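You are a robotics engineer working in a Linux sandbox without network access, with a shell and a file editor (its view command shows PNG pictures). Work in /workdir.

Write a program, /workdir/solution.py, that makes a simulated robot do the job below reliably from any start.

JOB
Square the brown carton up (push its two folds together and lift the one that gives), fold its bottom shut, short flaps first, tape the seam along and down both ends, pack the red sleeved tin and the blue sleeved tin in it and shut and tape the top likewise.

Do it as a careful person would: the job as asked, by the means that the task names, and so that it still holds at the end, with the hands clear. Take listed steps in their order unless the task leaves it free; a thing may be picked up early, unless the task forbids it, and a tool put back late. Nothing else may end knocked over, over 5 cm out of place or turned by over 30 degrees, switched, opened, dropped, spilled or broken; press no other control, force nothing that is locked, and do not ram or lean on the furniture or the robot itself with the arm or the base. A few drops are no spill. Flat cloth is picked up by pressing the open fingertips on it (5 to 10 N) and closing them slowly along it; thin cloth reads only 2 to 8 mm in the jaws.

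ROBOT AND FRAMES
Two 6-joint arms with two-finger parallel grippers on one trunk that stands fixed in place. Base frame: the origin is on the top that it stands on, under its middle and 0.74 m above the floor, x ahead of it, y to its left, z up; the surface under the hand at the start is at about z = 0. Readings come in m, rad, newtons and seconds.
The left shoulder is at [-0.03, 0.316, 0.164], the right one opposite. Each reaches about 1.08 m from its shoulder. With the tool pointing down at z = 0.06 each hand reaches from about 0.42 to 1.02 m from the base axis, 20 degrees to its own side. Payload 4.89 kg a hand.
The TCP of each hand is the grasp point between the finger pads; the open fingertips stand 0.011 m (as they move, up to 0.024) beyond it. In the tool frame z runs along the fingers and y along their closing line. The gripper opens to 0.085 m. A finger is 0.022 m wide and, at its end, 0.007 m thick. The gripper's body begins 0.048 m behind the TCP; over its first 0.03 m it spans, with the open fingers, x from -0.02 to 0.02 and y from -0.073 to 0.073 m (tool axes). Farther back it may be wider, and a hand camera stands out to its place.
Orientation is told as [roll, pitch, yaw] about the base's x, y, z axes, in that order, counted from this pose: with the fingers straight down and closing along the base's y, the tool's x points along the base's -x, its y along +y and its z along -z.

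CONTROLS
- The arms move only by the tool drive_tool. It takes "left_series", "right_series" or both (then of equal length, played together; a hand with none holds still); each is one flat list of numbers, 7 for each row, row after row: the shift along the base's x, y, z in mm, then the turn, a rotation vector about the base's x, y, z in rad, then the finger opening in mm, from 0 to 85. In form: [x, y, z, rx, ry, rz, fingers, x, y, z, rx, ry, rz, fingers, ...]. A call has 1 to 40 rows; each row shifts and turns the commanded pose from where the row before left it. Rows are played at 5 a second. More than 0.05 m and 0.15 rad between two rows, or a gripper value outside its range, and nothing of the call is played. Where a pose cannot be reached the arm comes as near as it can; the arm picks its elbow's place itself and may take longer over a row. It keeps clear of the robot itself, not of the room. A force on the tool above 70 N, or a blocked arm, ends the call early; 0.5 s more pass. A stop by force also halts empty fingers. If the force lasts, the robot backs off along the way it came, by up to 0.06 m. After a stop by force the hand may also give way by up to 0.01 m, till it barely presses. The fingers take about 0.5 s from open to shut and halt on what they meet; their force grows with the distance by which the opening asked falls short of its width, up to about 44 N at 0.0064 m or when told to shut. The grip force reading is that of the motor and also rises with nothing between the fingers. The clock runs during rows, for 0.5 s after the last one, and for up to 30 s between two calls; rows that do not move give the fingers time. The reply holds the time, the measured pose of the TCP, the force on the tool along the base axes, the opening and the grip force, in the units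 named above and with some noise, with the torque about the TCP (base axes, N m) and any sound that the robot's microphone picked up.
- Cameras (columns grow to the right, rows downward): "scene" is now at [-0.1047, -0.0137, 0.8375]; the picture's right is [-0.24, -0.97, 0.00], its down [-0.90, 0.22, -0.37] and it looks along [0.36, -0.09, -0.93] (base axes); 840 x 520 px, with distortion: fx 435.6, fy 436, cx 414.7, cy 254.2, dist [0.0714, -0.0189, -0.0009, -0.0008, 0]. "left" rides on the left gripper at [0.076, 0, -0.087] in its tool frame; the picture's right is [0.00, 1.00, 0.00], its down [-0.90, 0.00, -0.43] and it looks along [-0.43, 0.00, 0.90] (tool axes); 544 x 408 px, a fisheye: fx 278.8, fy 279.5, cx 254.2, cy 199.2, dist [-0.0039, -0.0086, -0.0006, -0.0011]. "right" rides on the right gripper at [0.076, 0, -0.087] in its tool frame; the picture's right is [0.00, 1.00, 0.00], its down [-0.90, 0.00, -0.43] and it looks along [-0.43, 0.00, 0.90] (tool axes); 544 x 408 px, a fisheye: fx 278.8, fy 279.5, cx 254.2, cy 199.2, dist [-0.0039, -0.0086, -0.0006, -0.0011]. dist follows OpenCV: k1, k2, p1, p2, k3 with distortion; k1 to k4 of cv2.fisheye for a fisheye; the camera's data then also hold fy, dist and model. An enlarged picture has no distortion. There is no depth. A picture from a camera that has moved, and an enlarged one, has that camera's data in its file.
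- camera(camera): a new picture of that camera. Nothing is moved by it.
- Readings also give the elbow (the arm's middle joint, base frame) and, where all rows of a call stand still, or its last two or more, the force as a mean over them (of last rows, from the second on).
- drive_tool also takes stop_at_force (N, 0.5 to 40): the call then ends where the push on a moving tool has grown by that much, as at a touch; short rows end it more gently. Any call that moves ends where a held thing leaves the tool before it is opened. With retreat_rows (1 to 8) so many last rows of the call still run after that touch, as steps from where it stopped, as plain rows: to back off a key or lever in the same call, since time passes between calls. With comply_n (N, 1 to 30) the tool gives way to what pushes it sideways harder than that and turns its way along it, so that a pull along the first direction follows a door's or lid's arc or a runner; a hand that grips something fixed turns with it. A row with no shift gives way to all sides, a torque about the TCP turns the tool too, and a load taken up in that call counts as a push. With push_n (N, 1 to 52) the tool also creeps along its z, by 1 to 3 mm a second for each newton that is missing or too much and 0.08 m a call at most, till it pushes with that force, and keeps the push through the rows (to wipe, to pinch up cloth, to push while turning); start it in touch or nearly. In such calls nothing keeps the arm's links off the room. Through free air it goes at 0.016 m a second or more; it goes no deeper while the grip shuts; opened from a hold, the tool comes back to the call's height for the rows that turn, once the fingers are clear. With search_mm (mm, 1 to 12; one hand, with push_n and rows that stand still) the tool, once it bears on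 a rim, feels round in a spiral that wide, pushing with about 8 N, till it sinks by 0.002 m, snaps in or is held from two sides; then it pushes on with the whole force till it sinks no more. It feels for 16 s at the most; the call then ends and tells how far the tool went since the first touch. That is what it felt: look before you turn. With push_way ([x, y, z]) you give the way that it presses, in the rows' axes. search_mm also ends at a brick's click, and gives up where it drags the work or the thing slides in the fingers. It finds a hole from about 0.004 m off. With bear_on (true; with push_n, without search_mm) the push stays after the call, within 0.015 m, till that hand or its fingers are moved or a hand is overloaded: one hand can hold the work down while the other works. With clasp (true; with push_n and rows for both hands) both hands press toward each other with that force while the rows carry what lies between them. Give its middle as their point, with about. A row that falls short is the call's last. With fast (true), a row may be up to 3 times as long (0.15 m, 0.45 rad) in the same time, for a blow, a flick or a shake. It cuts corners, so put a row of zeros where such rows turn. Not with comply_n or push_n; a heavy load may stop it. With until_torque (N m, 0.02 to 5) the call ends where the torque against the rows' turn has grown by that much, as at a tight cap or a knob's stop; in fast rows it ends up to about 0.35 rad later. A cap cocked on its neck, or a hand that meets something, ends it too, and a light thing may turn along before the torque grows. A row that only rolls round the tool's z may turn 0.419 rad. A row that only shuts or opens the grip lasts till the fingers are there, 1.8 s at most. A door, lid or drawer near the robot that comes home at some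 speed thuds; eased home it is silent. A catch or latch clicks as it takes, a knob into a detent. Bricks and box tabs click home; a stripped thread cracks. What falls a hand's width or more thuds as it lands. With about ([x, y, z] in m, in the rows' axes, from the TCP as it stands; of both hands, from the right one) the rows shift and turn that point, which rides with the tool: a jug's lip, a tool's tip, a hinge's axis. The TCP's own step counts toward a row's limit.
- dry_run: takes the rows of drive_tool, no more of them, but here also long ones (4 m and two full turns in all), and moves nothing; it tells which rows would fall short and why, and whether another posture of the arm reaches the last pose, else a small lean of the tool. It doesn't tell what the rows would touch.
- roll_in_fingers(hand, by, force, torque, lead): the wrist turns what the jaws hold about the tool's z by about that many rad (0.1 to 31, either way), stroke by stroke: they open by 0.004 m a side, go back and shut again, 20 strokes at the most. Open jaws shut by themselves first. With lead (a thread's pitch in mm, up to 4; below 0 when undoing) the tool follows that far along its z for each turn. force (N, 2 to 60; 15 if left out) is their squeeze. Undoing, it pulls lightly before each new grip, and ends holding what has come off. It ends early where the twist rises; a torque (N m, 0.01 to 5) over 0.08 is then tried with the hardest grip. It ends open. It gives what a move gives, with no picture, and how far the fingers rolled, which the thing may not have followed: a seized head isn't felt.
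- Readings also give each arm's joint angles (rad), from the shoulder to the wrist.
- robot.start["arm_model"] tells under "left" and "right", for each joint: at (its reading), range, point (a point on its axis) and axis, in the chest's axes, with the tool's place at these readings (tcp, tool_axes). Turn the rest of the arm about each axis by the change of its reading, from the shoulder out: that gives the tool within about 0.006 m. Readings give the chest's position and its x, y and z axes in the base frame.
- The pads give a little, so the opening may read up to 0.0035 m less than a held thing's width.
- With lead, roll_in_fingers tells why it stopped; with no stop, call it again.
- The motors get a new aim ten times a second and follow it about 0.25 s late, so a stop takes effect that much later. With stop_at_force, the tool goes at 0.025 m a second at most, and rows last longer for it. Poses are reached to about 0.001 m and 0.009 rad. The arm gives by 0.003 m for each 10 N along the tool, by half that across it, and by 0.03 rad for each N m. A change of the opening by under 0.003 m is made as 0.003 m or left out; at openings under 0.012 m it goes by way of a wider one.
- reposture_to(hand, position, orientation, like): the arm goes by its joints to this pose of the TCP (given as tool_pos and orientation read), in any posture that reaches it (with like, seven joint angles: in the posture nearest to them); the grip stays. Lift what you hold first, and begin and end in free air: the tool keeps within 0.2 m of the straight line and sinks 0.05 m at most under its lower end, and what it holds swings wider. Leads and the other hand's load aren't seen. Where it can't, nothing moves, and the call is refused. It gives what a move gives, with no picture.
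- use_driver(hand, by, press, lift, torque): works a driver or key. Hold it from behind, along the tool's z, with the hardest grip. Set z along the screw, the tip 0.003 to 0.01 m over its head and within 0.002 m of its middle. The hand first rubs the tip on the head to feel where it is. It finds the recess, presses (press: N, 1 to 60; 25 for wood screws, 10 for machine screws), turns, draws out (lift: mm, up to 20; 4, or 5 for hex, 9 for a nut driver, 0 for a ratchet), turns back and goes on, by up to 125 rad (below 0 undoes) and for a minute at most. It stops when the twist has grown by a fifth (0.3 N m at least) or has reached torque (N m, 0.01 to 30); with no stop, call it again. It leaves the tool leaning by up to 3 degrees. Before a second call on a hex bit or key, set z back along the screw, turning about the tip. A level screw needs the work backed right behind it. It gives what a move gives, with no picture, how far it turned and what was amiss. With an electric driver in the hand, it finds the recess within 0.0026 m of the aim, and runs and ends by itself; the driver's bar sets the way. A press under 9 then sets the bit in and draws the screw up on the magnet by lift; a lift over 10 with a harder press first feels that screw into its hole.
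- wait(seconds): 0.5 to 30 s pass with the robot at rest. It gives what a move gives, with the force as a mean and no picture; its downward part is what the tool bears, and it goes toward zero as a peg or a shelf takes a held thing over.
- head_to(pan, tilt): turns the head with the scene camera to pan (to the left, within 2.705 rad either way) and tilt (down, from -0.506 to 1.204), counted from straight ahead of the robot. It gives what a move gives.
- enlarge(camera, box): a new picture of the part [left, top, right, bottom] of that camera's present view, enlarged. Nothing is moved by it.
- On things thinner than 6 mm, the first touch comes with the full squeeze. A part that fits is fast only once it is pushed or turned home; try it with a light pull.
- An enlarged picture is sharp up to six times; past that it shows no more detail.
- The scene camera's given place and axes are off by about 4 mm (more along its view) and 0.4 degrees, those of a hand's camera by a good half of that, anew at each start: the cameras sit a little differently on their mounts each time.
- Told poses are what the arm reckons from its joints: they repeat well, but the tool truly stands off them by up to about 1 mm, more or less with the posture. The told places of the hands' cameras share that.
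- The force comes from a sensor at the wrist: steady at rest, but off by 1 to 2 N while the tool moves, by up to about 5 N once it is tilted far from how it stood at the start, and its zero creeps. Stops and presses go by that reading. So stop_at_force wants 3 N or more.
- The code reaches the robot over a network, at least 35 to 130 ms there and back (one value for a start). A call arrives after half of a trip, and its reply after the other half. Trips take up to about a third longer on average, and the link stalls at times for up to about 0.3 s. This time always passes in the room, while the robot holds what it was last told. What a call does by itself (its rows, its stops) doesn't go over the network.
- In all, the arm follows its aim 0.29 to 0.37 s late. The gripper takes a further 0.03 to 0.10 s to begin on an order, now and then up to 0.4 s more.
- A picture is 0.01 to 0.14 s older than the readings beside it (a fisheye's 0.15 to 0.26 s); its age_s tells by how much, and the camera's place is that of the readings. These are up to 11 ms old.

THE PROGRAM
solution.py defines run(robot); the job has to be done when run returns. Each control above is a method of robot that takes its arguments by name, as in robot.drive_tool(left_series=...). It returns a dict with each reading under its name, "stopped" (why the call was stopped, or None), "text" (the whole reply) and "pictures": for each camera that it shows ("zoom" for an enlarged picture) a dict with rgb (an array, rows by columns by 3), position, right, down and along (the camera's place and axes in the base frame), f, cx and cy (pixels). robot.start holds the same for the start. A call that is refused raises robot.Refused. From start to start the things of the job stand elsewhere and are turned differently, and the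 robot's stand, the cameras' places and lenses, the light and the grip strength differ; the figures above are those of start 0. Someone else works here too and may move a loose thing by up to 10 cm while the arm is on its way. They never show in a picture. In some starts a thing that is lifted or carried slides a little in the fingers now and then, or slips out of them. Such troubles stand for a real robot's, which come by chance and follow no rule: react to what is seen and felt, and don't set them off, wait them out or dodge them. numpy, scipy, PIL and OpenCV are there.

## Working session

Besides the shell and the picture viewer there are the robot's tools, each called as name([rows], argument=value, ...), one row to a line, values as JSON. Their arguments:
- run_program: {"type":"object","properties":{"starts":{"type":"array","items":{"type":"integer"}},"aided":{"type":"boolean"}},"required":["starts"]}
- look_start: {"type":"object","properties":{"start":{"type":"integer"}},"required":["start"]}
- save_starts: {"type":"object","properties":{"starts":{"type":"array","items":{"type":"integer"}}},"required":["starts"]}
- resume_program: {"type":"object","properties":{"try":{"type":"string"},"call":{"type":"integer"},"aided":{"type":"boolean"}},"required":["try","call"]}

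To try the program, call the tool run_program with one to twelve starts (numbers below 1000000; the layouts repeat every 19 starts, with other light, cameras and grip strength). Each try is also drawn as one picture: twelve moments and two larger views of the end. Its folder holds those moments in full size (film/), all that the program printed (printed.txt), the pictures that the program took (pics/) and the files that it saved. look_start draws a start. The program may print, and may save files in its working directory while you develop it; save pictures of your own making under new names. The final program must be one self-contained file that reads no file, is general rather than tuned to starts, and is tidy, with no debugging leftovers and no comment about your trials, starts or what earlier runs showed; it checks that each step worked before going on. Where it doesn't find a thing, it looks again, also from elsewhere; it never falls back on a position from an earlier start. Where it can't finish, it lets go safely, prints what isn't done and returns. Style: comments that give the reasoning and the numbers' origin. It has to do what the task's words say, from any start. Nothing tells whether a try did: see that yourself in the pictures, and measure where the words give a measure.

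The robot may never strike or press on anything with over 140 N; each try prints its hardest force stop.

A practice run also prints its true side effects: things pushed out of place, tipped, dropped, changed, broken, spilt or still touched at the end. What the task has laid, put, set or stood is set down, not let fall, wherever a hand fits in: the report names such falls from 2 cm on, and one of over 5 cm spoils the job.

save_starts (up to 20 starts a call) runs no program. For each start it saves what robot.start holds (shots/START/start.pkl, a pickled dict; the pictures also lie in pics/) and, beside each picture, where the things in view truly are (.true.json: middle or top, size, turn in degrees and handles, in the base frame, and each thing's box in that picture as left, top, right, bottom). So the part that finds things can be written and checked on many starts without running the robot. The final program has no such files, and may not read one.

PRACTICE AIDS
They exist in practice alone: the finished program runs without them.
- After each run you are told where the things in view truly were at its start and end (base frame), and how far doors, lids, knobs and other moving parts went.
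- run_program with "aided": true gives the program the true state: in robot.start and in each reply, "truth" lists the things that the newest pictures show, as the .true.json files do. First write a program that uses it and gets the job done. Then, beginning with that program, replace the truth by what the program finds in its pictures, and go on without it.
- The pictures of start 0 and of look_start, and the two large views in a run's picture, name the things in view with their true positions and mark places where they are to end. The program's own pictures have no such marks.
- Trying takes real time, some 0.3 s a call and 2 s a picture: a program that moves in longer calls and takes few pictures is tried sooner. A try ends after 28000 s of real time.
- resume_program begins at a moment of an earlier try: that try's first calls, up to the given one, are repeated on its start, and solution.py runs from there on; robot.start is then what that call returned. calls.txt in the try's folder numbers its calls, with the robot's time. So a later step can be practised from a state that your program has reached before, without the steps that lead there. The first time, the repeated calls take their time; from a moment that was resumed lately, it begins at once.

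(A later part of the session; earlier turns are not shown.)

```bash
cd /workdir; cat runs/080_start2/log.txt | cut -c1-170; ls runs/080_start2 runs/080_start2/pics; sed -n 1,60p dev/see.py; cat /tmp/kall_079.txt
```

```text
STEP 0 survey real 0
1 survey:2071/survey:1279 t=1 |l p[560,-27,420] F[0.2,0.1,0.0] M[0.01,0.05,-0.02] w85.2 |r p[208,-920,420] F[-0.8,-0.1,-0.1] M[0.0,-0.1,-0.01] w85.2
2 clear_view:1204/fold_back:650 t=5 |l p[290,385,502] F[1.2,0.0,0.2] M[0.02,0.09,0.06] w85.2
3 clear_view:1204/fold_back:650 t=18 |r p[406,-755,461] F[-0.1,-0.1,-0.2] M[-0.02,-0.04,-0.01] w85.2
4 clear_view:1204/fold_back:650 t=27 |r p[290,-385,502] F[0.8,0.0,0.0] M[-0.05,0.07,-0.09] w85.2
6 survey:1282/calibrate:1223 t=28 camera scene
7 look:1218/glance:1214 t=28 camera scene
  find gun (287 -974 48.8) 0.48 true -
  find red tin (213 -411 74.3) 0.49 true (213 -409 75.0)
  find blue tin (482 -458 6.8) 0.50 true (483 -457 7.0)
  find carton (165 -644 -44.0) 0.62 true -
runs/080_start2:
calls.txt
film
film.png
log.txt
pics
printed.txt
replies.pkl
solution.py
state00.pkl
state01.pkl
truth.jsonl

runs/080_start2/pics:
000_left.json
000_left.png
000_right.json
000_right.png
000_scene.json
000_scene.png
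008_scene.json
008_scene.png
009_scene.json
009_scene.png
# helpers for perception tests
import sys,glob,json,time,re,pickle
sys.path.insert(0,'/workdir/dev')
import numpy as np, cv2, xlib, lay
src=''.join(open('/workdir/src/'+f).read() for f in('a_geo.py','b_arm.py','c_things.py','d_see.py','e_job.py'))
S=type(sys)('S'); open('/tmp/SRC.py','w').write(src); exec(compile(src,'/tmp/SRC.py','exec'),S.__dict__)
np.set_printoptions(precision=3,suppress=True,linewidth=200)
def truth(r):
    T={}
    for l in open(r+'/truth.jsonl'):
        for t in json.loads(l)['truth']: T[t['name']]=t
    return T
def hiding(ql=None,qr=None):
    b=[S.Arm(h).body(np.array(q) if q is not None else S.FOLDED_BACK,0.085,S.NO_LOAD)[0] for h,q in(('left',ql),('right',qr))]
    return S.robot_balls(b)
def overlay(pic,rgb,outline,frame,col=(0,255,0)):
    for look,(pts,out) in outline.groups:
        for u in pic.project(S.apply(frame,pts.reshape(-1,3))): cv2.circle(rgb,(int(round(u[0]*4)),int(round(u[1]*4))),3,col,-1,cv2.LINE_AA,2)
def shots(r):
    """(log entry, picture data) for each picture of a dev run"""
    L=[json.loads(l) for l in open(r+'/truth.jsonl')]; F=[f for f in sorted(glob.glob(r+'/pics/*.png')) if '/000_' not in f]
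    F=F[-len(L):]; return [(l,xlib.loadpic(f),f) for l,f in zip(L,F)]
class FakeCell:
    def __init__(s,l,D):
        s.arms=s.left,s.right=S.Arm('left'),S.Arm('right')
        for a,q,w in zip(s.arms,l['q'],l['w']): a.joints=np.array(q); a.width=w; a.tool=a.shape(a.joints)[0]
        s.robot=s; s.D=D
    def camera(s,camera): return {'pictures':{camera:s.D}}
    def wait(s,t): pass
    def other(s,a): return s.right if a is s.left else s.left
def picture_of(l,D):
    c=FakeCell(l,D); e=S.Eyes(c); e.mount=np.array(l['corr'])
    return e.scene_picture(D) if l['cam'] in('scene','zoom') else e.hand_picture(getattr(c,l['cam']))
def mm(f): p=S.table_place(f); return '(%.0f %.0f %.1f)'%(p[0]*1000,p[1]*1000,p[2])
def true_place(l,name):
    n,d={'carton':('brown carton',0),'gun':('red tape gun',0),'red tin':('red sleeved tin',90),'blue tin':('blue sleeved tin',90)}[name]
    return next((S.on_table(*t['centre'][:2],t['yaw']+d) for t in l['truth'] or () if t['name']==n),None)
def sheet(ims,cols,W,path='/workdir/v/a.png'):
    ims=[cv2.resize(i,(W,int(W*i.shape[0]/i.shape[1])),interpolation=cv2.INTER_AREA) for i in ims]; H=max(i.shape[0] for i in ims)
    ims=[cv2.copyMakeBorder(i,0,H-i.shape[0],0,0,0) for i in ims]; ims+=[ims[0]*0]*(-len(ims)%cols)
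    cv2.imwrite(path,np.vstack([np.hstack(ims[i:i+cols]) for i in range(0,len(ims),cols)])[...,::-1])
def box_of(v): return S.Box(np.array(v[0]),tuple(v[1]),tuple(v[2]),v[3])
def masked(p,D):
    rgb=D['rgb'].copy(); m=p.image[...,3]<0.5; rgb[m]=(rgb[m]*0.6+np.array([0,0,90])).astype('u1'); return rgb
def logged(r):
    """(log entry, picture data) from replies.pkl"""
    r=sorted(glob.glob('/workdir/runs/%s*'%r))[-1]; L={}
    for l in open(r+'/truth.jsonl'): l=json.loads(l); L[l['call']]=l
    g=open(r+'/replies.pkl','rb')
    while True:
        try: k,name,rep=pickle.load(g)
        except EOFError: return
        if k in L and rep.get('pictures'): yield L[k],list(rep['pictures'].values())[0]
def job_at(r,step,call=None):
    """a Job in the state logged before a step; with call, the arms as after that call"""
    import io
    r=sorted(glob.glob('/workdir/runs/%s*'%r))[-1]
    class U(pickle.Unpickler):
        def find_class(s,m,n): return getattr(S,n) if not m.startswith(('numpy','builtins')) else super().find_class(m,n)
    k,n,(d,blocks,clutter,mount,pan,last,ov,arms)=U(open(r+'/state%02d.pkl'%step,'rb')).load()
```

View /workdir/runs/080_start2/pics/009_scene.png

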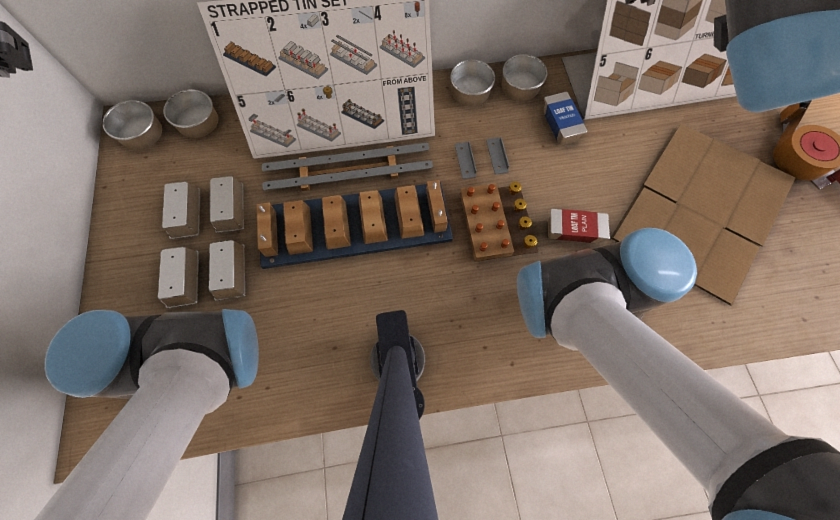

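View /workdir/runs/080_start2/pics/000_scene.png

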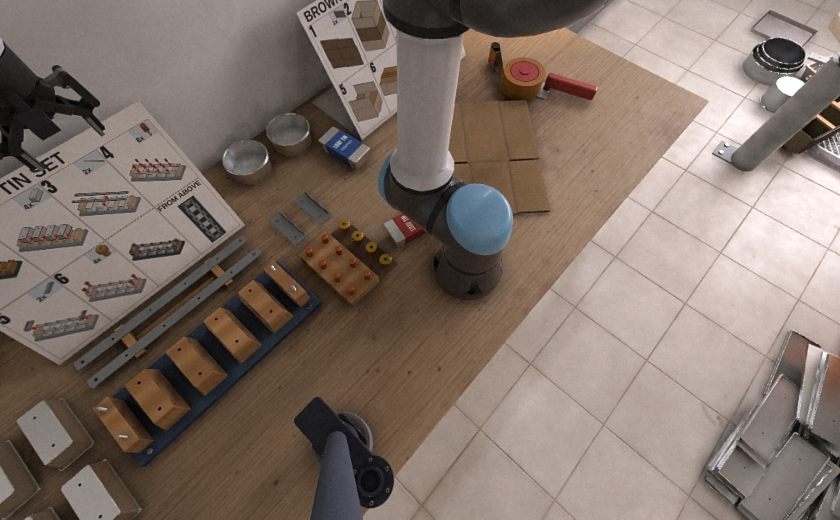

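```bash
cd /workdir; sed -n 60,90p dev/see.py; cat /tmp/l2a.py; cat /tmp/kall_079.txt; ps aux | grep kmock | head
```

```text
    k,n,(d,blocks,clutter,mount,pan,last,ov,arms)=U(open(r+'/state%02d.pkl'%step,'rb')).load()
    if call:
        g=open(r+'/replies.pkl','rb')
        while True:
            k,name,rep=pickle.load(g)
            if k>call: break
            if 'left_tool_pos' in rep: last=rep
    rob=type('R',(),{'start':last,'Refused':KeyError})(); j=S.Job(rob); j.__dict__.update(d); j.cell.blocks,j.cell.clutter=blocks,clutter
    j.box=j.box and box_of(j.box); j.shapes=[box_of(b) for b in j.shapes]; j.rolling_site=j.rolling_site and box_of(j.rolling_site)
    return j
NAMES='base shoulder upper elbow fore w1 w2 w3 links fingers camera block'.split()
def why(cell,arm,tool,opening=0.085,load=S.NO_LOAD,other=None):
    q=arm.solve(tool)[0]; balls,own=arm.body(q,opening,load); part=[NAMES[k] for k in S.BALL_PART]+['load']*len(load); o={'own':round(own*1000)}
    for n in ['clutter',*cell.blocks]:
        r=np.hypot(S.map_value(cell.clutter,balls[:,:3]),np.maximum(balls[:,2]-S.CLUTTER_HEIGHT,0))-balls[:,3] if n=='clutter' else np.min([S.block_distance(balls[:,:3],*b) for b in cell.blocks[n]] or [1+0*balls[:,3]],0)-balls[:,3]
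        r[:S.BALL_COUNTS[0]]=1
        if r.min()<0.03: o[n]=(part[r.argmin()],round(r.min()*1000))
    ob=cell.other(arm).balls() if other is None else other
    D=S.norm(balls[:,None,:3]-ob[None,:,:3])-balls[:,None,3]-ob[None,:,3]; i,k=np.unravel_index(D.argmin(),D.shape); o['arms']=(part[i],NAMES[S.BALL_PART[k]],round(D.min()*1000),round(float(S.room_between(balls[None],ob)[0])*1000))
    return o
# which moves have room where, on layout 2's true map
import sys,time,pickle
sys.path.insert(0,'/workdir/dev')
import kmock
from kmock import S,np
rob=kmock.Rob(2); cell=S.Cell(rob); plan=S.Planner(cell)
cell.clutter,tall,th=kmock.true_map(2); cell.blocks['bench']=[b for v in tall.values() for b in v]
print(th)
g0=S.Box.ground
def room(f):
    try:
        r=f(); r=r if isinstance(r,(list,tuple)) else [r]
        return round(1000*S.least_room(*r))
    except S.Trouble: return None
for x in (0.26,0.30,0.34,0.38,0.42):
  for y in (-0.40,-0.44,-0.48,-0.54):
    for yaw in range(-45,135,15):
        site=S.on_table(x,y,yaw)
        if plan.floor_room([site],S.footprint(-0.104,0.104,S.OUTER[1]))[0]<0.003: continue
        out=[]
        for flip in (0,180):
            S.Box.ground=lambda s: g0(s)@S.on_table(0,0,flip)
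            a,b=S.upside_down(site),S.Box(site,(-1,))
            def taper(box):
                with plan.supposing(box=box.body()): return cell.choose(cell.left,[S.Move(S.taping_outline(box,S.TAPING_GRIP))],S.HANDLE_WIDTH,S.load_of('gun',S.TAPING_GRIP),'box')
            out.append([room(lambda: f(box)) for f in (taper,plan.taping,plan.short_folding,plan.long_folding) for box in (a,b)]+[room(lambda: plan.packing(b,c)) for c in (1,-1)])
        print(x,y,yaw,*[' '.join('%3s'%('-' if v is None else v) for v in o)+' |' for o in out],flush=True)
agent     6418  0.0  0.0   3528  2404 ?        S    21:49   0:00 xargs -P2 -n1 python dev/kmock.py
agent     6650  0.0  0.0   4148  2640 ?        D    21:53   0:00 grep kmock
```

```bash
cd /workdir; cat > /tmp/l2b.py <<'E'
import sys,time,pickle
sys.path.insert(0,'/workdir/dev')
import kmock
from see import *
from itertools import product
X,Y,Z=S.X,S.Y,S.Z
rob=kmock.Rob(2); cell=S.Cell(rob); plan=S.Planner(cell); L,R=cell.arms
cell.clutter,tall,th=kmock.true_map(2); cell.blocks['bench']=[b for v in tall.values() for b in v]
def rate(arm,moves,op,load=S.NO_LOAD,beside=S.NO_LOAD): return cell.rate(arm,moves,op,load,'box',beside)
def outline(g,top,grip):
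    wall,over=S.OUTER[0]+S.ROLLER_RADIUS,top+S.ROLLER_RADIUS; LEG,START_TILT,END_TILT,CUT_TILT=S.LEG,S.START_TILT,S.END_TILT,S.CUT_TILT
    return [g@S.gun_pose(*w)@grip for w in ((-wall - 0.03, top - LEG, START_TILT), (-wall, top - LEG, START_TILT), (-wall, top - 0.03, START_TILT),
        (-wall, over, START_TILT), (-0.07, over, START_TILT + 5), (0.06, over, 40), (wall, over, END_TILT),
        (wall, top - LEG, END_TILT), (wall, top - LEG, CUT_TILT), (wall + 0.03, top - LEG, CUT_TILT))]
def holds(g,top,places,yaws,leans=(40,25,55,10)):
    K=list(product(places,yaws,leans,(1,-1)))
    return [S.Move([S.raised(t,0.07),t],k) for k in K for t in [g@S.touching(np.array([k[0],0,top]),S.turn(Z,k[1])@S.leaning(X,k[2],k[3]*X),0.065,-Z)]]
if __name__=='__main__':
  for x in (0.28,0.32,0.36,0.40,0.44):
   for y in (-0.42,-0.46,-0.50,-0.54):
    for yaw in range(0,360,15):
        site=S.on_table(x,y,yaw)
        if plan.floor_room([site],S.footprint(-0.104,0.104,S.OUTER[1]))[0]<0.006: continue
        for cam in (1,-1):
            grip=S.gun_grip(-44,cam,-0.05); o=[]
            for box in S.upside_down(site),S.Box(site,(-1,)):
                with plan.supposing(box=box.body()):
                    m=S.Move(outline(site,box.top(),grip)); r=rate(R,[m],S.HANDLE_WIDTH,S.load_of('gun',grip))[0]
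                    if r<=0: o=None; break
                    A=holds(site,box.top(),(0.05,0.07,0.03),range(-60,61,15),(40,25,55,10,-10,-25)); a=rate(L,A,0.065,beside=m.balls[:5])
                    B=holds(site,box.top(),(-0.075,-0.06),range(90,271,15)); b=rate(L,B,0.065,beside=m.balls[5:])
                    o.append((round(r*1000),round(a.max()*1000),A[a.argmax()].way[:3],round(b.max()*1000),B[b.argmax()].way[:3]))
            if o: print(x,y,yaw,cam,*o,flush=True)
E
OMP_NUM_THREADS=1 python /tmp/l2b.py > /tmp/l2b.txt; wc -l /tmp/l2b.txt; python - <<'E'
import re
L=[]
for l in open('/tmp/l2b.txt'):
    h=l.split('(')[0]; v=eval('['+l[len(h):].replace(') (','),(')+']'); L.append((min(min(t[0],t[1],t[3]) for t in v),l.strip()))
L.sort(reverse=True)
for s,l in L[:25]: print(s,l)
E
cat /tmp/kall_079.txt
```

```text
62 /tmp/l2b.txt
2 0.4 -0.46 225 -1 (41, 2, (0.05, 60, -25), 44, (-0.075, 210, 40)) (41, 7, (0.05, 60, -25), 44, (-0.075, 210, 40))
0 0.36 -0.46 225 -1 (7, 0, (0.07, 45, -25), 44, (-0.075, 195, 40)) (30, 1, (0.07, 45, -25), 44, (-0.075, 195, 40))
0 0.36 -0.46 15 1 (0, 44, (0.07, 60, 40), 0, (-0.075, 135, 25)) (0, 44, (0.07, 45, 40), 0, (-0.06, 105, 55))
0 0.36 -0.46 15 -1 (0, 44, (0.07, 60, 40), 0, (-0.075, 135, 25)) (0, 44, (0.07, 45, 40), 0, (-0.06, 105, 55))
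0 0.36 -0.42 15 1 (1, 44, (0.05, 30, 55), 0, (-0.075, 105, 55)) (0, 44, (0.05, 30, 40), 0, (-0.075, 105, 55))
0 0.36 -0.42 15 -1 (1, 44, (0.05, 30, 55), 0, (-0.075, 105, 55)) (0, 44, (0.05, 30, 40), 0, (-0.075, 105, 55))
-3 0.36 -0.46 255 -1 (44, -3, (0.03, 45, -25), 44, (-0.075, 150, 40)) (21, 0, (0.05, 45, -25), 44, (-0.075, 150, 40))
-4 0.36 -0.46 270 1 (3, -4, (0.03, 30, -25), 44, (-0.075, 135, 40)) (3, -3, (0.05, 30, -25), 44, (-0.075, 135, 40))
-4 0.36 -0.46 270 -1 (44, -4, (0.03, 30, -25), 44, (-0.075, 135, 40)) (19, -3, (0.05, 30, -25), 44, (-0.075, 135, 40))
-8 0.4 -0.46 240 -1 (41, -8, (0.03, 60, -25), 44, (-0.075, 180, 40)) (25, -1, (0.05, 60, -25), 44, (-0.075, 180, 40))
-34 0.32 -0.46 255 -1 (8, -34, (0.03, 45, -25), 34, (-0.075, 135, 55)) (19, -34, (0.03, 45, -25), 34, (-0.075, 135, 55))
-66 0.32 -0.46 270 1 (4, -66, (0.03, 30, -25), 31, (-0.075, 120, 55)) (4, -66, (0.03, 30, -25), 34, (-0.06, 120, 55))
-66 0.32 -0.46 270 -1 (5, -66, (0.03, 30, -25), 31, (-0.075, 120, 55)) (20, -66, (0.03, 30, -25), 34, (-0.06, 120, 55))
-78 0.32 -0.46 285 1 (26, -78, (0.03, 30, -25), 14, (-0.06, 105, 55)) (15, -73, (0.03, 45, -25), 35, (-0.06, 105, 55))
-78 0.32 -0.46 285 -1 (26, -78, (0.03, 30, -25), 14, (-0.06, 105, 55)) (15, -73, (0.03, 45, -25), 35, (-0.06, 105, 55))
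-81 0.28 -0.46 285 1 (11, -81, (0.03, 30, -25), -2, (-0.075, 270, 25)) (20, -2, (0.03, 45, -25), 5, (-0.06, 90, 55))
-81 0.28 -0.46 285 -1 (11, -81, (0.03, 30, -25), -2, (-0.075, 270, 25)) (20, -2, (0.03, 45, -25), 5, (-0.06, 90, 55))
-1000 0.4 -0.54 90 -1 (2, 27, (0.07, -30, 55), -1000, (-0.075, 90, 40)) (0, 20, (0.05, -30, 40), -1000, (-0.075, 90, 40))
-1000 0.4 -0.54 270 1 (24, -1000, (0.05, -60, 40), 44, (-0.075, 150, 55)) (23, -1000, (0.05, -60, 40), 44, (-0.075, 165, 40))
-1000 0.4 -0.54 270 -1 (44, -1000, (0.05, -60, 40), 44, (-0.075, 150, 55)) (23, -1000, (0.05, -60, 40), 44, (-0.075, 165, 40))
-1000 0.4 -0.5 270 1 (13, -1000, (0.05, -60, 40), 44, (-0.075, 150, 40)) (13, -1000, (0.05, -60, 40), 44, (-0.075, 150, 40))
-1000 0.4 -0.5 270 -1 (44, -1000, (0.05, -60, 40), 44, (-0.075, 150, 40)) (23, -1000, (0.05, -60, 40), 44, (-0.075, 150, 40))
-1000 0.4 -0.5 255 -1 (44, -1000, (0.05, -60, 40), 44, (-0.075, 180, 40)) (44, -1000, (0.05, -60, 40), 44, (-0.075, 165, 40))
-1000 0.4 -0.46 270 1 (2, -1000, (0.05, -60, 40), 44, (-0.075, 135, 55)) (2, -12, (0.03, 30, -25), 44, (-0.075, 135, 40))
-1000 0.4 -0.46 270 -1 (44, -1000, (0.05, -60, 40), 44, (-0.075, 135, 55)) (21, -12, (0.03, 30, -25), 44, (-0.075, 135, 40))
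```

```bash
cd /workdir; cat > /tmp/l2c.py <<'E'
exec(open('/tmp/l2b.py').read().split("if __name__")[0])
res=[]
for x in S.sweep(0.28,0.44,0.02):
   for y in S.sweep(-0.52,-0.40,0.02):
    for yaw in range(-30,91,10):
        site=S.on_table(x,y,yaw)
        if plan.floor_room([site],S.footprint(-0.104,0.104,S.OUTER[1]))[0]<0.006: continue
        for lean in (-44,-30,-15):
            grip=S.gun_grip(lean,1,-0.05); o=[]
            for box in S.upside_down(site),S.Box(site,(-1,)):
                with plan.supposing(box=box.body()):
                    m=S.Move(outline(site,box.top(),grip)); r=rate(L,[m],S.HANDLE_WIDTH,S.load_of('gun',grip))[0]
                    if r<=-0.02: o=None; break
                    A=holds(site,box.top(),(0.05,0.07,0.03),range(-60,1,15)); a=rate(R,A,0.065,beside=m.balls[:5])
                    B=holds(site,box.top(),(-0.075,-0.06),range(165,286,15)); b=rate(R,B,0.065,beside=m.balls[5:])
                    o.append((round(r*1000),round(a.max()*1000),A[a.argmax()].way[:3],round(b.max()*1000),B[b.argmax()].way[:3]))
            if o: res.append((min(min(t[0],t[1],t[3]) for t in o),round(x,2),round(y,2),yaw,lean,o))
res.sort(reverse=True)
for l in (-44,-30,-15):
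    for r in [r for r in res if r[4]==l][:8]: print(*r)
E
OMP_NUM_THREADS=1 python /tmp/l2c.py; cat /tmp/kall_079.txt
```

```text
-8 0.38 -0.44 40 -44 [(-7, -2, (0.07, -45, 55), 44, (-0.075, 210, 25)), (-8, -2, (0.07, -45, 55), 44, (-0.075, 195, 25))]
-9 0.32 -0.46 30 -44 [(-4, -1, (0.05, -45, 55), 34, (-0.075, 270, 55)), (-9, -1, (0.05, -45, 55), 37, (-0.06, 255, 55))]
-11 0.28 -0.46 20 -44 [(24, -2, (0.05, -45, 40), 6, (-0.06, 285, 55)), (-11, -2, (0.05, -45, 40), 19, (-0.075, 285, 55))]
-12 0.3 -0.46 30 -44 [(-6, -1, (0.03, -60, 10), 23, (-0.06, 270, 55)), (-12, -1, (0.03, -60, 10), 35, (-0.075, 270, 55))]
-13 0.34 -0.44 30 -44 [(14, 0, (0.07, -45, 10), 35, (-0.075, 270, 55)), (-13, 0, (0.07, -45, 10), 40, (-0.06, 255, 55))]
-14 0.4 -0.44 40 -44 [(-1, -3, (0.07, -45, 55), 44, (-0.075, 180, 25)), (-14, -3, (0.07, -45, 55), 44, (-0.075, 180, 25))]
-14 0.36 -0.44 40 -44 [(-12, -1, (0.07, -45, 55), 44, (-0.075, 240, 40)), (-14, -1, (0.07, -45, 55), 44, (-0.075, 210, 25))]
-16 0.28 -0.48 20 -44 [(7, -1, (0.07, -45, 40), 17, (-0.075, 285, 55)), (-16, -1, (0.07, -45, 40), 23, (-0.06, 270, 55))]
-13 0.4 -0.44 40 -30 [(-4, -3, (0.07, -45, 55), 44, (-0.075, 180, 25)), (-13, -3, (0.07, -45, 55), 44, (-0.075, 180, 25))]
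-16 0.38 -0.44 40 -30 [(-10, -2, (0.07, -45, 55), 44, (-0.075, 210, 25)), (-16, -2, (0.07, -45, 55), 44, (-0.075, 195, 25))]
-16 0.34 -0.44 30 -30 [(13, 0, (0.07, -45, 10), 35, (-0.075, 270, 55)), (-16, 0, (0.07, -45, 10), 40, (-0.06, 255, 55))]
-16 0.32 -0.46 30 -30 [(-3, -1, (0.05, -45, 55), 34, (-0.075, 270, 55)), (-16, -1, (0.05, -45, 55), 37, (-0.06, 255, 55))]
-18 0.3 -0.46 30 -30 [(-5, -1, (0.03, -60, 10), 23, (-0.06, 270, 55)), (-18, -1, (0.03, -60, 10), 35, (-0.075, 270, 55))]
-18 0.28 -0.46 20 -30 [(14, -2, (0.05, -45, 40), 6, (-0.06, 285, 55)), (-18, -2, (0.05, -45, 40), 19, (-0.075, 285, 55))]
-20 0.34 -0.46 30 -30 [(-1, -1, (0.07, -45, 40), 37, (-0.075, 225, 10)), (-20, -1, (0.07, -45, 40), 42, (-0.075, 240, 25))]
-19 0.28 -0.46 20 -15 [(4, -2, (0.05, -45, 40), 6, (-0.06, 285, 55)), (-19, -2, (0.05, -45, 40), 19, (-0.075, 285, 55))]
0  OK sim 866 cpu 42 n21   W[0.3,-0.02,45.0] S[0.28,-0.06,-83.0,-0.06] T[0.31,-0.04,25.0]+1 16s ['gunway49', 'gunway50']  
1  OK sim 819 cpu 23 n20   W[0.29,-0.0,45.0] S[0.3,0.14,-100.0,0.06] T[0.29,-0.0,45.0]+1 6s ['gunway20']  
3  OK sim 858 cpu 36 n20   W[0.29,-0.0,45.0] S[0.3,-0.02,-83.0,-0.02] T[0.29,-0.0,45.0]+1 17s ['gunway35', 'gunway36']  
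4  OK sim 875 cpu 36 n21   W[0.34,-0.07,45.0] S[0.33,-0.1,-90.0,-0.1] T[0.31,-0.08,5.0]+1 11s ['gunway51']  
5  OK sim 930 cpu 56 n22   W[0.34,-0.07,45.0] S[0.28,-0.08,-83.0,-0.08] T[0.33,-0.08,25.0]+1 10s ['gunway47', 'gunway52']  
6  OK sim 895 cpu 49 n21   W[0.32,-0.12,55.0] S[0.3,-0.11,-86.0,-0.11] T[0.33,-0.12,25.0]+1 26s ['gunway40'] {'e the carton': 5} 
7  OK sim 864 cpu 29 n21   W[0.34,-0.07,45.0] S[0.33,-0.1,-90.0,-0.1] T[0.33,-0.08,25.0]+1 10s ['gunway30']  
8  OK sim 857 cpu 29 n21   W[0.34,-0.07,45.0] S[0.33,-0.1,-90.0,-0.1] T[0.33,-0.08,25.0]+1 10s ['gunway30', 'gunway29']  
9  OK sim 825 cpu 34 n20   W[0.29,-0.0,45.0] S[0.3,-0.02,-83.0,-0.02] T[0.29,-0.0,45.0]+1 14s ['gunway29', 'gunway30']  
10  OK sim 841 cpu 27 n20   W[0.29,-0.0,45.0] S[0.3,0.08,-90.0,0.0] T[0.29,-0.0,45.0]+1 10s ['gunway35', 'gunway34']  
11  OK sim 871 cpu 33 n21   W[0.34,-0.07,45.0] S[0.33,-0.1,-90.0,-0.1] T[0.33,-0.08,25.0]+1 13s ['gunway35']  
12  OK sim 854 cpu 32 n20   W[0.29,-0.0,45.0] S[0.3,-0.02,-83.0,-0.02] T[0.29,-0.0,45.0]+1 15s ['gunway36', 'gunway37']  
13  OK sim 923 cpu 39 n23   W[0.3,-0.02,45.0] S[0.23,-0.04,-76.0,-0.08] T[0.26,-0.08,25.0]+1 12s ['gunway55', 'gunway24', 'gunway19']  
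14  OK sim 921 cpu 39 n23   W[0.3,-0.02,45.0] S[0.26,-0.02,-83.0,-0.06] T[0.23,-0.08,25.0]+1 14s ['gunway51', 'gunway21', 'gunway19']  
15  OK sim 856 cpu 51 n20   W[0.29,-0.0,45.0] S[0.3,-0.02,-83.0,-0.02] T[0.29,-0.0,45.0]+1 17s ['gunway34']  
16  OK sim 840 cpu 53 n20   W[0.29,-0.0,45.0] S[0.3,-0.02,-83.0,-0.02] T[0.29,-0.0,45.0]+1 22s ['gunway26']  
17  OK sim 850 cpu 40 n20   W[0.29,-0.0,45.0] S[0.3,-0.02,-83.0,-0.02] T[0.29,-0.0,45.0]+1 15s ['gunway33', 'gunway34']  
18  OK sim 902 cpu 45 n22   W[0.29,-0.0,45.0] S[0.23,-0.04,-76.0,-0.08] T[0.28,-0.04,25.0]+1 17s ['gunway22', 'gunway24']  

real	5m58.019s
user	11m2.460s
sys	0m3.687s
```

```bash
cd /workdir; cat > /tmp/l2d.py <<'E'
exec(open('/tmp/l2b.py').read().split("if __name__")[0])
print({k:[(mm(b[0]),b[1]) for b in v] for k,v in tall.items()})
for x,y,yaw in (0.34,-0.44,30),(0.38,-0.44,40),(0.30,-0.44,20):
    site=S.on_table(x,y,yaw); grip=S.TAPING_GRIP; print(x,y,yaw,plan.floor_room([site],S.footprint(-0.104,0.104,S.OUTER[1])))
    for box in S.upside_down(site),S.Box(site,(-1,)):
        with plan.supposing(box=box.body()):
            P=outline(site,box.top(),grip)
            for k in (0,3,5,7,9):
                o=why(cell,L,P[k],0.022,S.load_of('gun',grip)); o.pop('arms'); o.pop('box',0); print('  ',k,o)
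            for key in (0.05,-45,40),(0.07,-45,55),(0.05,-20,25):
              for m in holds(site,box.top(),key[:1],key[1:2],key[2:]):
                o=why(cell,R,m.poses[1],0.065,other=L.body(L.solve(P[4])[0],0.022,S.load_of('gun',grip))[0]); o.pop('box',0); print('   hold',m.way,o,R.solve(m.poses[1])[0].round(2))
E
OMP_NUM_THREADS=1 python /tmp/l2d.py | sed 's/np.float64//g'; python dev/lay.py 2 2>&1 | head -30
```

```text
{'leaf': [('(579 -700 0.0)', array([0.02 , 0.21 , 0.148]))], 'leaf2': [('(589 50 0.0)', array([0.02 , 0.21 , 0.148]))], 'wall': [('(820 0 0.0)', array([0.1, 2. , 1. ]))]}
0.34 -0.44 30 [0.012]
   0 {'own': 14}
   3 {'own': 29}
   5 {'own': 87}
   7 {'own': 79, 'bench': ('w1', 25)}
   9 {'own': 87}Traceback (most recent call last):
  File "/tmp/l2d.py", line 12, in <module>
    o=why(cell,R,m.poses[1],0.065,other=L.body(L.solve(P[4])[0],0.022,S.load_of('gun',grip))[0]); o.pop('box',0); print('   hold',m.way,o,R.solve(m.poses[1])[0].round(2))
  File "/workdir/dev/see.py", line 78, in why
    D=S.norm(balls[:,None,:3]-ob[None,:,:3])-balls[:,None,3]-ob[None,:,3]; i,k=np.unravel_index(D.argmin(),D.shape); o['arms']=(part[i],NAMES[S.BALL_PART[k]],round(D.min()*1000),round(float(S.room_between(balls[None],ob)[0])*1000))
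                                                                                                                                              ~~~~~~~~~~~^^^
IndexError: index 61 is out of bounds for axis 0 with size 48
```

```bash
cd /workdir; sed -i "s/o\['arms'\]=(part\[i\],NAMES\[S.BALL_PART\[k\]\]/o['arms']=(part[i],NAMES[S.BALL_PART[k]] if k<len(S.BALL_PART) else 'load'/" dev/see.py; OMP_NUM_THREADS=1 python /tmp/l2d.py | sed 's/np.float64//g' | cut -c1-150 | head -48
```

```text
{'leaf': [('(579 -700 0.0)', array([0.02 , 0.21 , 0.148]))], 'leaf2': [('(589 50 0.0)', array([0.02 , 0.21 , 0.148]))], 'wall': [('(820 0 0.0)', array
0.34 -0.44 30 [0.012]
   0 {'own': 14}
   3 {'own': 29}
   5 {'own': 87}
   7 {'own': 79, 'bench': ('w1', 25)}
   9 {'own': 87}
   hold (0.05, -45, 40, 1) {'own': -2, 'arms': ('fore', 'load', -13, -41)} [-0.36  0.04  1.9   1.24  1.63  3.07]
   hold (0.05, -45, 40, -1) {'own': 116, 'arms': ('fore', 'load', -13, -41)} [-0.36  0.04  1.9   1.24  1.63 -0.08]
   hold (0.07, -45, 55, 1) {'own': -11, 'arms': ('elbow', 'w2', -74, -110)} [-0.32  0.26  1.72  1.02  1.62  3.11]
   hold (0.07, -45, 55, -1) {'own': 116, 'arms': ('elbow', 'w2', -74, -110)} [-0.32  0.26  1.72  1.02  1.62 -0.03]
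   hold (0.05, -20, 25, 1) {'own': 64, 'arms': ('fore', 'load', -30, -51)} [-0.27 -0.15  2.05  1.5   1.75  2.73]
   hold (0.05, -20, 25, -1) {'own': 112, 'arms': ('fore', 'load', -30, -51)} [-0.27 -0.15  2.05  1.5   1.75 -0.41]
   0 {'own': 7}
   3 {'own': 27}
   5 {'own': 87}
   7 {'own': 79, 'bench': ('w1', -13)}
   9 {'own': 86}
   hold (0.05, -45, 40, 1) {'own': -2, 'arms': ('upper', 'w3', -22, -58)} [-0.36  0.12  2.01  1.43  1.63  3.07]
   hold (0.05, -45, 40, -1) {'own': 116, 'arms': ('upper', 'w3', -22, -58)} [-0.36  0.12  2.01  1.43  1.63 -0.08]
   hold (0.07, -45, 55, 1) {'own': -11, 'bench': ('w3', -7), 'arms': ('upper', 'w2', -75, -111)} [-0.32  0.34  1.82  1.2   1.62  3.11]
   hold (0.07, -45, 55, -1) {'own': 116, 'bench': ('w3', -7), 'arms': ('upper', 'w2', -75, -111)} [-0.32  0.34  1.82  1.2   1.62 -0.03]
   hold (0.05, -20, 25, 1) {'own': 64, 'arms': ('fore', 'load', -25, -45)} [-0.27 -0.07  2.18  1.71  1.75  2.73]
   hold (0.05, -20, 25, -1) {'own': 112, 'arms': ('fore', 'load', -25, -45)} [-0.27 -0.07  2.18  1.71  1.75 -0.41]
0.38 -0.44 40 [0.007]
   0 {'own': -7}
   3 {'own': 9}
   5 {'own': 92}
   7 {'own': 82}
   9 {'own': 90}
   hold (0.05, -45, 40, 1) {'own': 10, 'arms': ('fore', 'load', -27, -47)} [-0.27  0.13  1.8   1.24  1.69  3.  ]
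   hold (0.05, -45, 40, -1) {'own': 114, 'arms': ('fore', 'load', -27, -47)} [-0.27  0.13  1.8   1.24  1.69 -0.14]
   hold (0.07, -45, 55, 1) {'own': -2, 'bench': ('w3', 24), 'arms': ('elbow', 'w3', -86, -122)} [-0.22  0.34  1.61  1.    1.68  3.06]
   hold (0.07, -45, 55, -1) {'own': 114, 'bench': ('w3', 24), 'arms': ('elbow', 'w3', -86, -122)} [-0.22  0.34  1.61  1.    1.68 -0.08]
   hold (0.05, -20, 25, 1) {'own': 83, 'arms': ('fore', 'load', -45, -65)} [-0.2  -0.07  1.98  1.53  1.79  2.64]
   hold (0.05, -20, 25, -1) {'own': 109, 'arms': ('fore', 'load', -45, -65)} [-0.2  -0.07  1.98  1.53  1.79 -0.5 ]
   0 {'own': -8}
   3 {'own': 11}
   5 {'own': 91}
   7 {'own': 81, 'bench': ('w1', 1)}
   9 {'own': 90, 'clutter': ('load', 22)}
   hold (0.05, -45, 40, 1) {'own': 10, 'arms': ('upper', 'w3', -23, -59)} [-0.27  0.2   1.91  1.42  1.69  3.  ]
   hold (0.05, -45, 40, -1) {'own': 115, 'arms': ('upper', 'w3', -23, -59)} [-0.27  0.2   1.91  1.42  1.69 -0.14]
   hold (0.07, -45, 55, 1) {'own': -2, 'bench': ('w3', 24), 'arms': ('upper', 'w3', -74, -110)} [-0.22  0.42  1.7   1.16  1.68  3.06]
   hold (0.07, -45, 55, -1) {'own': 114, 'bench': ('w3', 24), 'arms': ('upper', 'w3', -74, -110)} [-0.22  0.42  1.7   1.16  1.68 -0.08]
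   hold (0.05, -20, 25, 1) {'own': 83, 'arms': ('fore', 'load', -39, -59)} [-0.2   0.02  2.1   1.74  1.79  2.64]
   hold (0.05, -20, 25, -1) {'own': 110, 'arms': ('fore', 'load', -39, -59)} [-0.2   0.02  2.1   1.74  1.79 -0.5 ]
0.3 -0.44 20 [0.015]
```

```bash
cd /workdir; cat > /tmp/l2e.py <<'E'
exec(open('/tmp/l2b.py').read().split("if __name__")[0])
for cam in 1,-1:
 print('cam',cam,' '*6,' '.join('%4d'%w for w in range(170,301,10)))
 for x in S.sweep(0.30,0.46,0.04):
   for y in (-0.42,-0.46,-0.50,-0.54):
    row=[]
    for yaw in range(170,301,10):
        site=S.on_table(x,y,yaw); grip=S.gun_grip(-44,cam,-0.05); o=[]
        if plan.floor_room([site],S.footprint(-0.104,0.104,S.OUTER[1]))[0]<0.006: row.append('   .'); continue
        for box in S.upside_down(site),S.Box(site,(-1,)):
            with plan.supposing(box=box.body()):
                o.append(rate(R,[S.Move(outline(site,box.top(),grip))],S.HANDLE_WIDTH,S.load_of('gun',grip))[0])
        row.append('   -' if min(o)<-0.9 else '%4d'%(1000*min(o)))
    if any('.' not in r for r in row): print('%.2f %.2f  '%(x,y),*row)
for yaw in 200,225,250,270: print(yaw,R.solve(np.array(outline(S.on_table(0.4,-0.46,yaw),0.18,S.TAPING_GRIP)))[0][[0,4,7]].round(2).tolist())
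E
OMP_NUM_THREADS=1 python /tmp/l2e.py
```

```text
cam 1         170  180  190  200  210  220  230  240  250  260  270  280  290  300
0.30 -0.42      .    -    .    .    .    .    .    .    .    .    .    .    .    .
0.30 -0.46      -    -    -    -    -    -    .    .    -  -15  -16    5   10    .
0.30 -0.50      -    -    -    -    -    -    -    -  -11   -6   10   27   11    0
0.30 -0.54      -    -    -    -    -    -    -  -13    0   15   31   44   11    0
0.33 -0.42      .    -    -    .    .    .    .    .    .    .    .    .    .    .
0.33 -0.46      -    -    -    -    -    -    .    .    -  -11    3   18    0    .
0.33 -0.50      -    -    -    -    -    -    -    -  -14    0   16   27    0  -14
0.33 -0.54      -    -    -    -    -    -    -    -   -2   12   28   27    0  -14
0.36 -0.42      .    -    -    .    .    .    .    .    .    .    .    .    .    .
0.36 -0.46      -    -    -    .    -    -    -    .    -  -12    2    5   -5  -40
0.36 -0.50      -    -    -    .    .    .    -    -  -16   -1   14    5   -5  -40
0.36 -0.54      -    -    -    .    .    .    .    -   -6    9   26    5   -5  -40
0.40 -0.42      .    .    -    .    .    .    .    .    .    .    .    .    .    .
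0.40 -0.46      .    .    .    .    .    -    -    -    -  -13    2    .    .    .
0.40 -0.50      .    .    .    .    .    .    .    .    -   -2   13    .    .    .
0.40 -0.54      .    .    .    .    .    .    .    .    .    7   24    .    .    .
0.43 -0.42      .    .    .    -    .    .    .    .    .    .    .    .    .    .
cam -1         170  180  190  200  210  220  230  240  250  260  270  280  290  300
0.30 -0.42      . -239    .    .    .    .    .    .    .    .    .    .    .    .
0.30 -0.46   -246 -158  -92  -83  -65  -63    .    .  -15  -15  -16    5   10    .
0.30 -0.50   -177  -99  -87  -65  -56  -31  -14   -4   -3   -6   10   27   11    0
0.30 -0.54   -129  -92  -64  -46  -18    0   11   14   10   20   33   44   11    0
0.33 -0.42      . -210 -186    .    .    .    .    .    .    .    .    .    .    .
0.33 -0.46   -231 -192 -113  -83  -59  -34    .    .   20   19   18   19    0    .
0.33 -0.50   -187 -143  -86  -49  -31   -2   17   28   31   27   34   27    0  -14
0.33 -0.54   -177  -82  -40  -27    5   28   42   44   43   44   44   27    0  -14
0.36 -0.42      . -262 -192    .    .    .    .    .    .    .    .    .    .    .
0.36 -0.46   -268 -194 -140    .  -31   -4   24    .   20   20   19    5   -5  -40
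0.36 -0.50   -237 -175  -68    .    .    .   44   44   44   41   34    5   -5  -40
0.36 -0.54   -192  -81  -30    .    .    .    .   44   44   44   44    5   -5  -40
0.40 -0.42      .    . -185    .    .    .    .    .    .    .    .    .    .    .
0.40 -0.46      .    .    .    .    .   25   31   25   20   20   20    .    .    .
0.40 -0.50      .    .    .    .    .    .    .    .   44   44   25    .    .    .
0.40 -0.54      .    .    .    .    .    .    .    .    .   44   26    .    .    .
0.43 -0.42      .    .    .  -80    .    .    .    .    .    .    .    .    .    .
200 [[-0.52, 0.17, 1.48, 1.02, 1.04, -2.66], [-0.7, -0.02, 1.53, 0.81, 1.09, -2.87], [-1.82, -0.27, 2.1, 0.72, 1.54, 2.13]]
225 [[-0.34, 0.22, 1.41, 0.89, 1.2, -2.88], [-0.54, 0.07, 1.41, 0.71, 1.27, -3.09], [-1.41, 0.08, 1.78, 0.75, 1.56, 2.12]]
250 [[-0.18, 0.19, 1.43, 0.83, 1.39, -3.08], [-0.38, 0.11, 1.36, 0.66, 1.47, 2.99], [-1.1, 0.35, 1.45, 0.69, 1.67, 2.06]]
270 [[-0.05, 0.12, 1.51, 0.82, 1.55, 3.04], [-0.26, 0.1, 1.38, 0.66, 1.64, 2.83], [-0.88, 0.53, 1.19, 0.62, 1.78, 2.01]]
```

```bash
cd /workdir; cat > /tmp/l2f.py <<'E'
exec(open('/tmp/l2b.py').read().split("if __name__")[0])
def holds2(g,top):
    K=list(product((0.03,0.045,0.06),(-60,-50,-35,-20,20,35,50,60),(25,40,55,70,-25,-40,-55,-70),(1,-1)))
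    return [S.Move([S.raised(t,0.06),t],k) for k in K for t in [g@S.touching(np.array([k[0],0,top]),S.turn(Z,k[1])@S.leaning(X,k[2],k[3]*X),0.085,-Z)]]
res=[]
for cam,yaws in (1,range(255,291,5)),(-1,range(215,256,10)):
 for x in S.sweep(0.28,0.42,0.02):
   for y in S.sweep(-0.54,-0.44,0.02):
    for yaw in yaws:
        site=S.on_table(x,y,yaw); grip=S.gun_grip(-44,cam,-0.05); o=[]
        if plan.floor_room([site],S.footprint(-0.104,0.104,S.OUTER[1]))[0]<0.006: continue
        for box in S.upside_down(site),S.Box(site,(-1,)):
            with plan.supposing(box=box.body()):
                m=S.Move(outline(site,box.top(),grip)); r=rate(R,[m],S.HANDLE_WIDTH,S.load_of('gun',grip))[0]
                if r<=0.001: o=None; break
                A=holds2(site,box.top()); a=rate(L,A,0.085,beside=m.balls[:5])
                o.append((round(r*1000),round(a.max()*1000),A[a.argmax()].way))
        if o: res.append((min(min(t[:2]) for t in o),round(x,2),round(y,2),yaw,cam,o))
res.sort(reverse=True)
for c in (1,-1):
    for r in [r for r in res if r[4]==c][:10]: print(*r)
E
time OMP_NUM_THREADS=1 python /tmp/l2f.py
```

```text
0 0.4 -0.46 270 1 [(1, 0, (0.045, 35, -55, 1)), (1, 0, (0.045, 35, -55, 1))]
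0 0.4 -0.47 270 1 [(6, 0, (0.06, 50, -70, 1)), (6, 0, (0.06, 50, -70, 1))]
0 0.4 -0.49 270 1 [(10, 0, (0.045, 50, -70, 1)), (10, 0, (0.045, 50, -70, 1))]
0 0.4 -0.49 265 1 [(2, 0, (0.045, 50, -70, 1)), (2, 0, (0.06, 50, -70, 1))]
0 0.4 -0.51 270 1 [(15, 0, (0.045, 50, -70, 1)), (15, 0, (0.045, 50, -70, 1))]
0 0.4 -0.51 265 1 [(7, 0, (0.03, 50, -70, 1)), (7, 0, (0.03, 50, -70, 1))]
0 0.4 -0.52 270 1 [(20, 0, (0.045, 50, -70, 1)), (20, 0, (0.03, 50, -70, 1))]
0 0.4 -0.52 265 1 [(11, 0, (0.045, 50, -70, 1)), (11, 0, (0.045, 50, -70, 1))]
0 0.4 -0.52 260 1 [(3, 0, (0.03, 50, -70, 1)), (3, 0, (0.03, 50, -70, 1))]
0 0.4 -0.54 270 1 [(24, 0, (0.03, 50, -70, 1)), (23, 0, (0.03, 50, -70, 1))]
14 0.4 -0.46 225 -1 [(41, 19, (0.06, 60, -55, -1)), (39, 14, (0.06, 60, -40, 1))]
10 0.42 -0.46 245 -1 [(25, 10, (0.06, 50, -70, -1)), (21, 10, (0.06, 50, -70, -1))]
10 0.4 -0.46 235 -1 [(39, 10, (0.06, 50, -70, -1)), (25, 10, (0.06, 50, -70, -1))]
10 0.4 -0.47 235 -1 [(39, 10, (0.06, 50, -70, -1)), (39, 10, (0.06, 50, -70, -1))]
10 0.38 -0.46 225 -1 [(25, 10, (0.06, 50, -70, -1)), (36, 10, (0.06, 50, -70, -1))]
10 0.38 -0.47 225 -1 [(36, 10, (0.06, 50, -70, -1)), (44, 10, (0.06, 50, -70, -1))]
5 0.36 -0.46 225 -1 [(5, 7, (0.06, 50, -70, -1)), (29, 7, (0.06, 50, -70, -1))]
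4 0.4 -0.44 215 -1 [(4, 22, (0.06, 60, -55, 1)), (19, 22, (0.06, 60, -55, 1))]
4 0.4 -0.46 245 -1 [(44, 7, (0.06, 50, -55, -1)), (21, 4, (0.045, 60, -40, 1))]
2 0.38 -0.46 235 -1 [(44, 7, (0.06, 50, -55, 1)), (25, 2, (0.045, 60, -25, -1))]
real	0m45.836s
user	0m45.664s
sys	0m0.108s
```

```bash
cd /workdir; sed -e 's/^for cam,yaws in .*/for cam,yaws in [(l,range(220,271,8)) for l in (-32,-20,-8)]:/; s/S.gun_grip(-44,cam,-0.05)/S.gun_grip(cam,1,-0.05)/; s/^for c in (1,-1):/for c in (-32,-20,-8):/; s/\[:10\]/[:5]/' /tmp/l2f.py > /tmp/l2g.py; time OMP_NUM_THREADS=1 python /tmp/l2g.py; cat > /tmp/l2h.py <<'E'
exec(open('/tmp/l2b.py').read().split("if __name__")[0])
for lean in -44,-30,-15,0:
  for yaw in 210,225,240,255: print(lean,yaw,R.solve(np.array(outline(S.on_table(0.38,-0.47,yaw),0.106,S.gun_grip(lean,1,-0.05))))[0][[0,4,7],4:].round(2).tolist())
E
python /tmp/l2h.py
```

```text
0 0.4 -0.52 260 -32 [(2, 0, (0.03, 50, -70, 1)), (2, 0, (0.03, 50, -70, 1))]
0 0.38 -0.47 268 -32 [(2, 0, (0.045, 50, -70, 1)), (2, 0, (0.045, 50, -70, 1))]
0 0.38 -0.49 268 -32 [(6, 0, (0.045, 60, -55, 1)), (6, 0, (0.045, 35, -55, 1))]
0 0.38 -0.51 268 -32 [(9, 0, (0.03, 35, -55, 1)), (6, 0, (0.03, 35, -55, 1))]
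0 0.38 -0.52 268 -32 [(12, 0, (0.03, 50, -70, 1)), (6, 0, (0.03, 50, -70, 1))]
0 0.38 -0.52 260 -20 [(2, 0, (0.06, 50, -70, 1)), (2, 0, (0.06, 50, -70, 1))]
0 0.38 -0.54 260 -20 [(4, 0, (0.06, 50, -70, 1)), (4, 0, (0.045, 50, -70, 1))]
0 0.36 -0.52 260 -20 [(3, 0, (0.045, 50, -70, 1)), (3, 0, (0.045, 50, -70, 1))]
0 0.36 -0.54 260 -20 [(5, 0, (0.03, 50, -70, 1)), (5, 0, (0.03, 50, -70, 1))]
0 0.34 -0.47 268 -20 [(2, 0, (0.03, -50, -70, 1)), (2, 0, (0.03, -50, -70, 1))]
-44 210 [[1.12, -2.78], [1.19, -3.0], [1.58, 2.11]]
-44 225 [[1.22, -2.9], [1.3, -3.12], [1.61, 2.1]]
-44 240 [[1.33, -3.02], [1.42, 3.05], [1.66, 2.07]]
-44 255 [[1.44, -3.14], [1.54, 2.93], [1.73, 2.03]]
-30 210 [[1.07, -2.92], [1.17, -3.1], [1.67, 2.17]]
-30 225 [[1.19, -3.01], [1.3, 3.1], [1.71, 2.15]]
-30 240 [[1.31, -3.09], [1.43, 3.02], [1.79, 2.13]]
-30 255 [[1.44, 3.11], [1.57, 2.94], [1.87, 2.09]]
-15 210 [[1.04, -3.08], [1.18, 3.07], [1.76, 2.22]]
-15 225 [[1.18, -3.12], [1.31, 3.03], [1.83, 2.21]]
-15 240 [[1.31, 3.12], [1.45, 2.99], [1.91, 2.19]]
-15 255 [[1.45, 3.08], [1.6, 2.95], [2.01, 2.17]]
0 210 [[1.05, 3.05], [1.2, 2.97], [1.85, 2.27]]
0 225 [[1.18, 3.05], [1.34, 2.97], [1.94, 2.27]]
0 240 [[1.32, 3.05], [1.48, 2.97], [2.04, 2.27]]
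0 255 [[1.46, 3.05], [1.63, 2.97], [2.15, 2.27]]
real	0m13.074s
user	0m12.978s
sys	0m0.084s
```

```bash
cd /workdir; cat /tmp/ed1.py; python - <<'E'
import pickle,sys
sys.path.insert(0,'dev'); import lay
for k in range(19):
    d=pickle.load(open(f'shots/{k}/start.pkl','rb')); th=lay.layout(k)[2]
    print(k,[v for n,v in d.items() if 'head' in n],lay.layout(k)[:2],th['red tape gun'],th['brown carton'])
print([n for n in d if 'head' in n])
E
grep -n "TAPING_GRIP\|self\.left\|self\.right\|HEAD_PANS\|overview" src/*.py | cut -c1-60 | wc -l
```

```text
import re
def sub(f,a,b,n=1):
    p='/workdir/src/'+f; s=open(p).read()
    assert s.count(a)>=1,(f,a[:70]); assert n==0 or s.count(a)==n,(f,s.count(a),a[:70])
    open(p,'w').write(s.replace(a,b))
def cut(f,a,b,new):
    """replace from the start of a up to (not including) b"""
    p='/workdir/src/'+f; s=open(p).read(); assert s.count(a)==1,(f,s.count(a),a[:60]); i=s.index(a); j=s.index(b,i+1) if b else len(s)
    open(p,'w').write(s[:i]+new+s[j:])
0 [[-0.243, 1.192]] (0.05, -0.05) (0.21, -0.597, -13.0) (0.188, -0.232, -116.0)
1 [[0.229, 1.086]] (0.3, 0) (0.229, -0.25, -18) (0.305, 0.1, -83.0)
2 [[-0.822, 1.1]] (-0.4, 0) (0.268, -0.961, 17.0) (0.16, -0.64, -44)
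3 [[0.005, 1.15]] (0.15, 0) (0.3, -0.508, -11.0) (0.202, -0.074, -111.0)
4 [[-0.475, 1.196]] (0, 0) (0.258, -0.601, 30.0) (0.212, -0.233, -58.0)
5 [[-0.171, 1.052]] (0, 0) (0.229, -0.578, -5.0) (0.309, -0.267, -92.0)
6 [[-0.497, 1.171]] (-0.05, -0.05) (0.193, -0.611, 26.0) (0.1, -0.24, -7)
7 [[-0.347, 1.105]] (0, 0) (0.236, -0.634, 24.0) (0.333, -0.222, -128.0)
8 [[-0.545, 1.201]] (0, 0) (0.25, -0.62, 10) (0.235, -0.269, -87.0)
9 [[0.133, 1.079]] (0.2, 0) (0.33, -0.43, 15) (0.322, -0.069, -99.0)
10 [[0.668, 0.997]] (0.3, 0) (0.27, -0.33, 0) (0.331, 0.018, -94.0)
11 [[-0.475, 1.119]] (0, 0) (0.207, -0.613, -4.0) (0.248, -0.287, -74.0)
12 [[0.309, 1.059]] (0.1, 0) (0.25, -0.5, 0) (0.245, -0.103, -81.0)
13 [[-0.091, 1.11]] (0.05, -0.05) (0.189, -0.587, -9.0) (0.281, -0.216, -113.0)
14 [[-0.15, 1.138]] (0.05, -0.05) (0.216, -0.574, -10.0) (0.166, -0.209, -86.0)
15 [[-0.197, 1.126]] (0.1, 0) (0.25, -0.52, 0) (0.206, -0.139, -101.0)
16 [[-0.056, 1.094]] (0.15, 0) (0.25, -0.47, 0) (0.25, -0.112, -103.0)
17 [[0.024, 1.089]] (0.1, 0) (0.284, -0.555, 15.0) (0.158, -0.09, -81.0)
18 [[-0.271, 1.143]] (0.1, 0) (0.249, -0.548, 2.0) (0.204, -0.159, -62.0)
['head pan, tilt']
47
```

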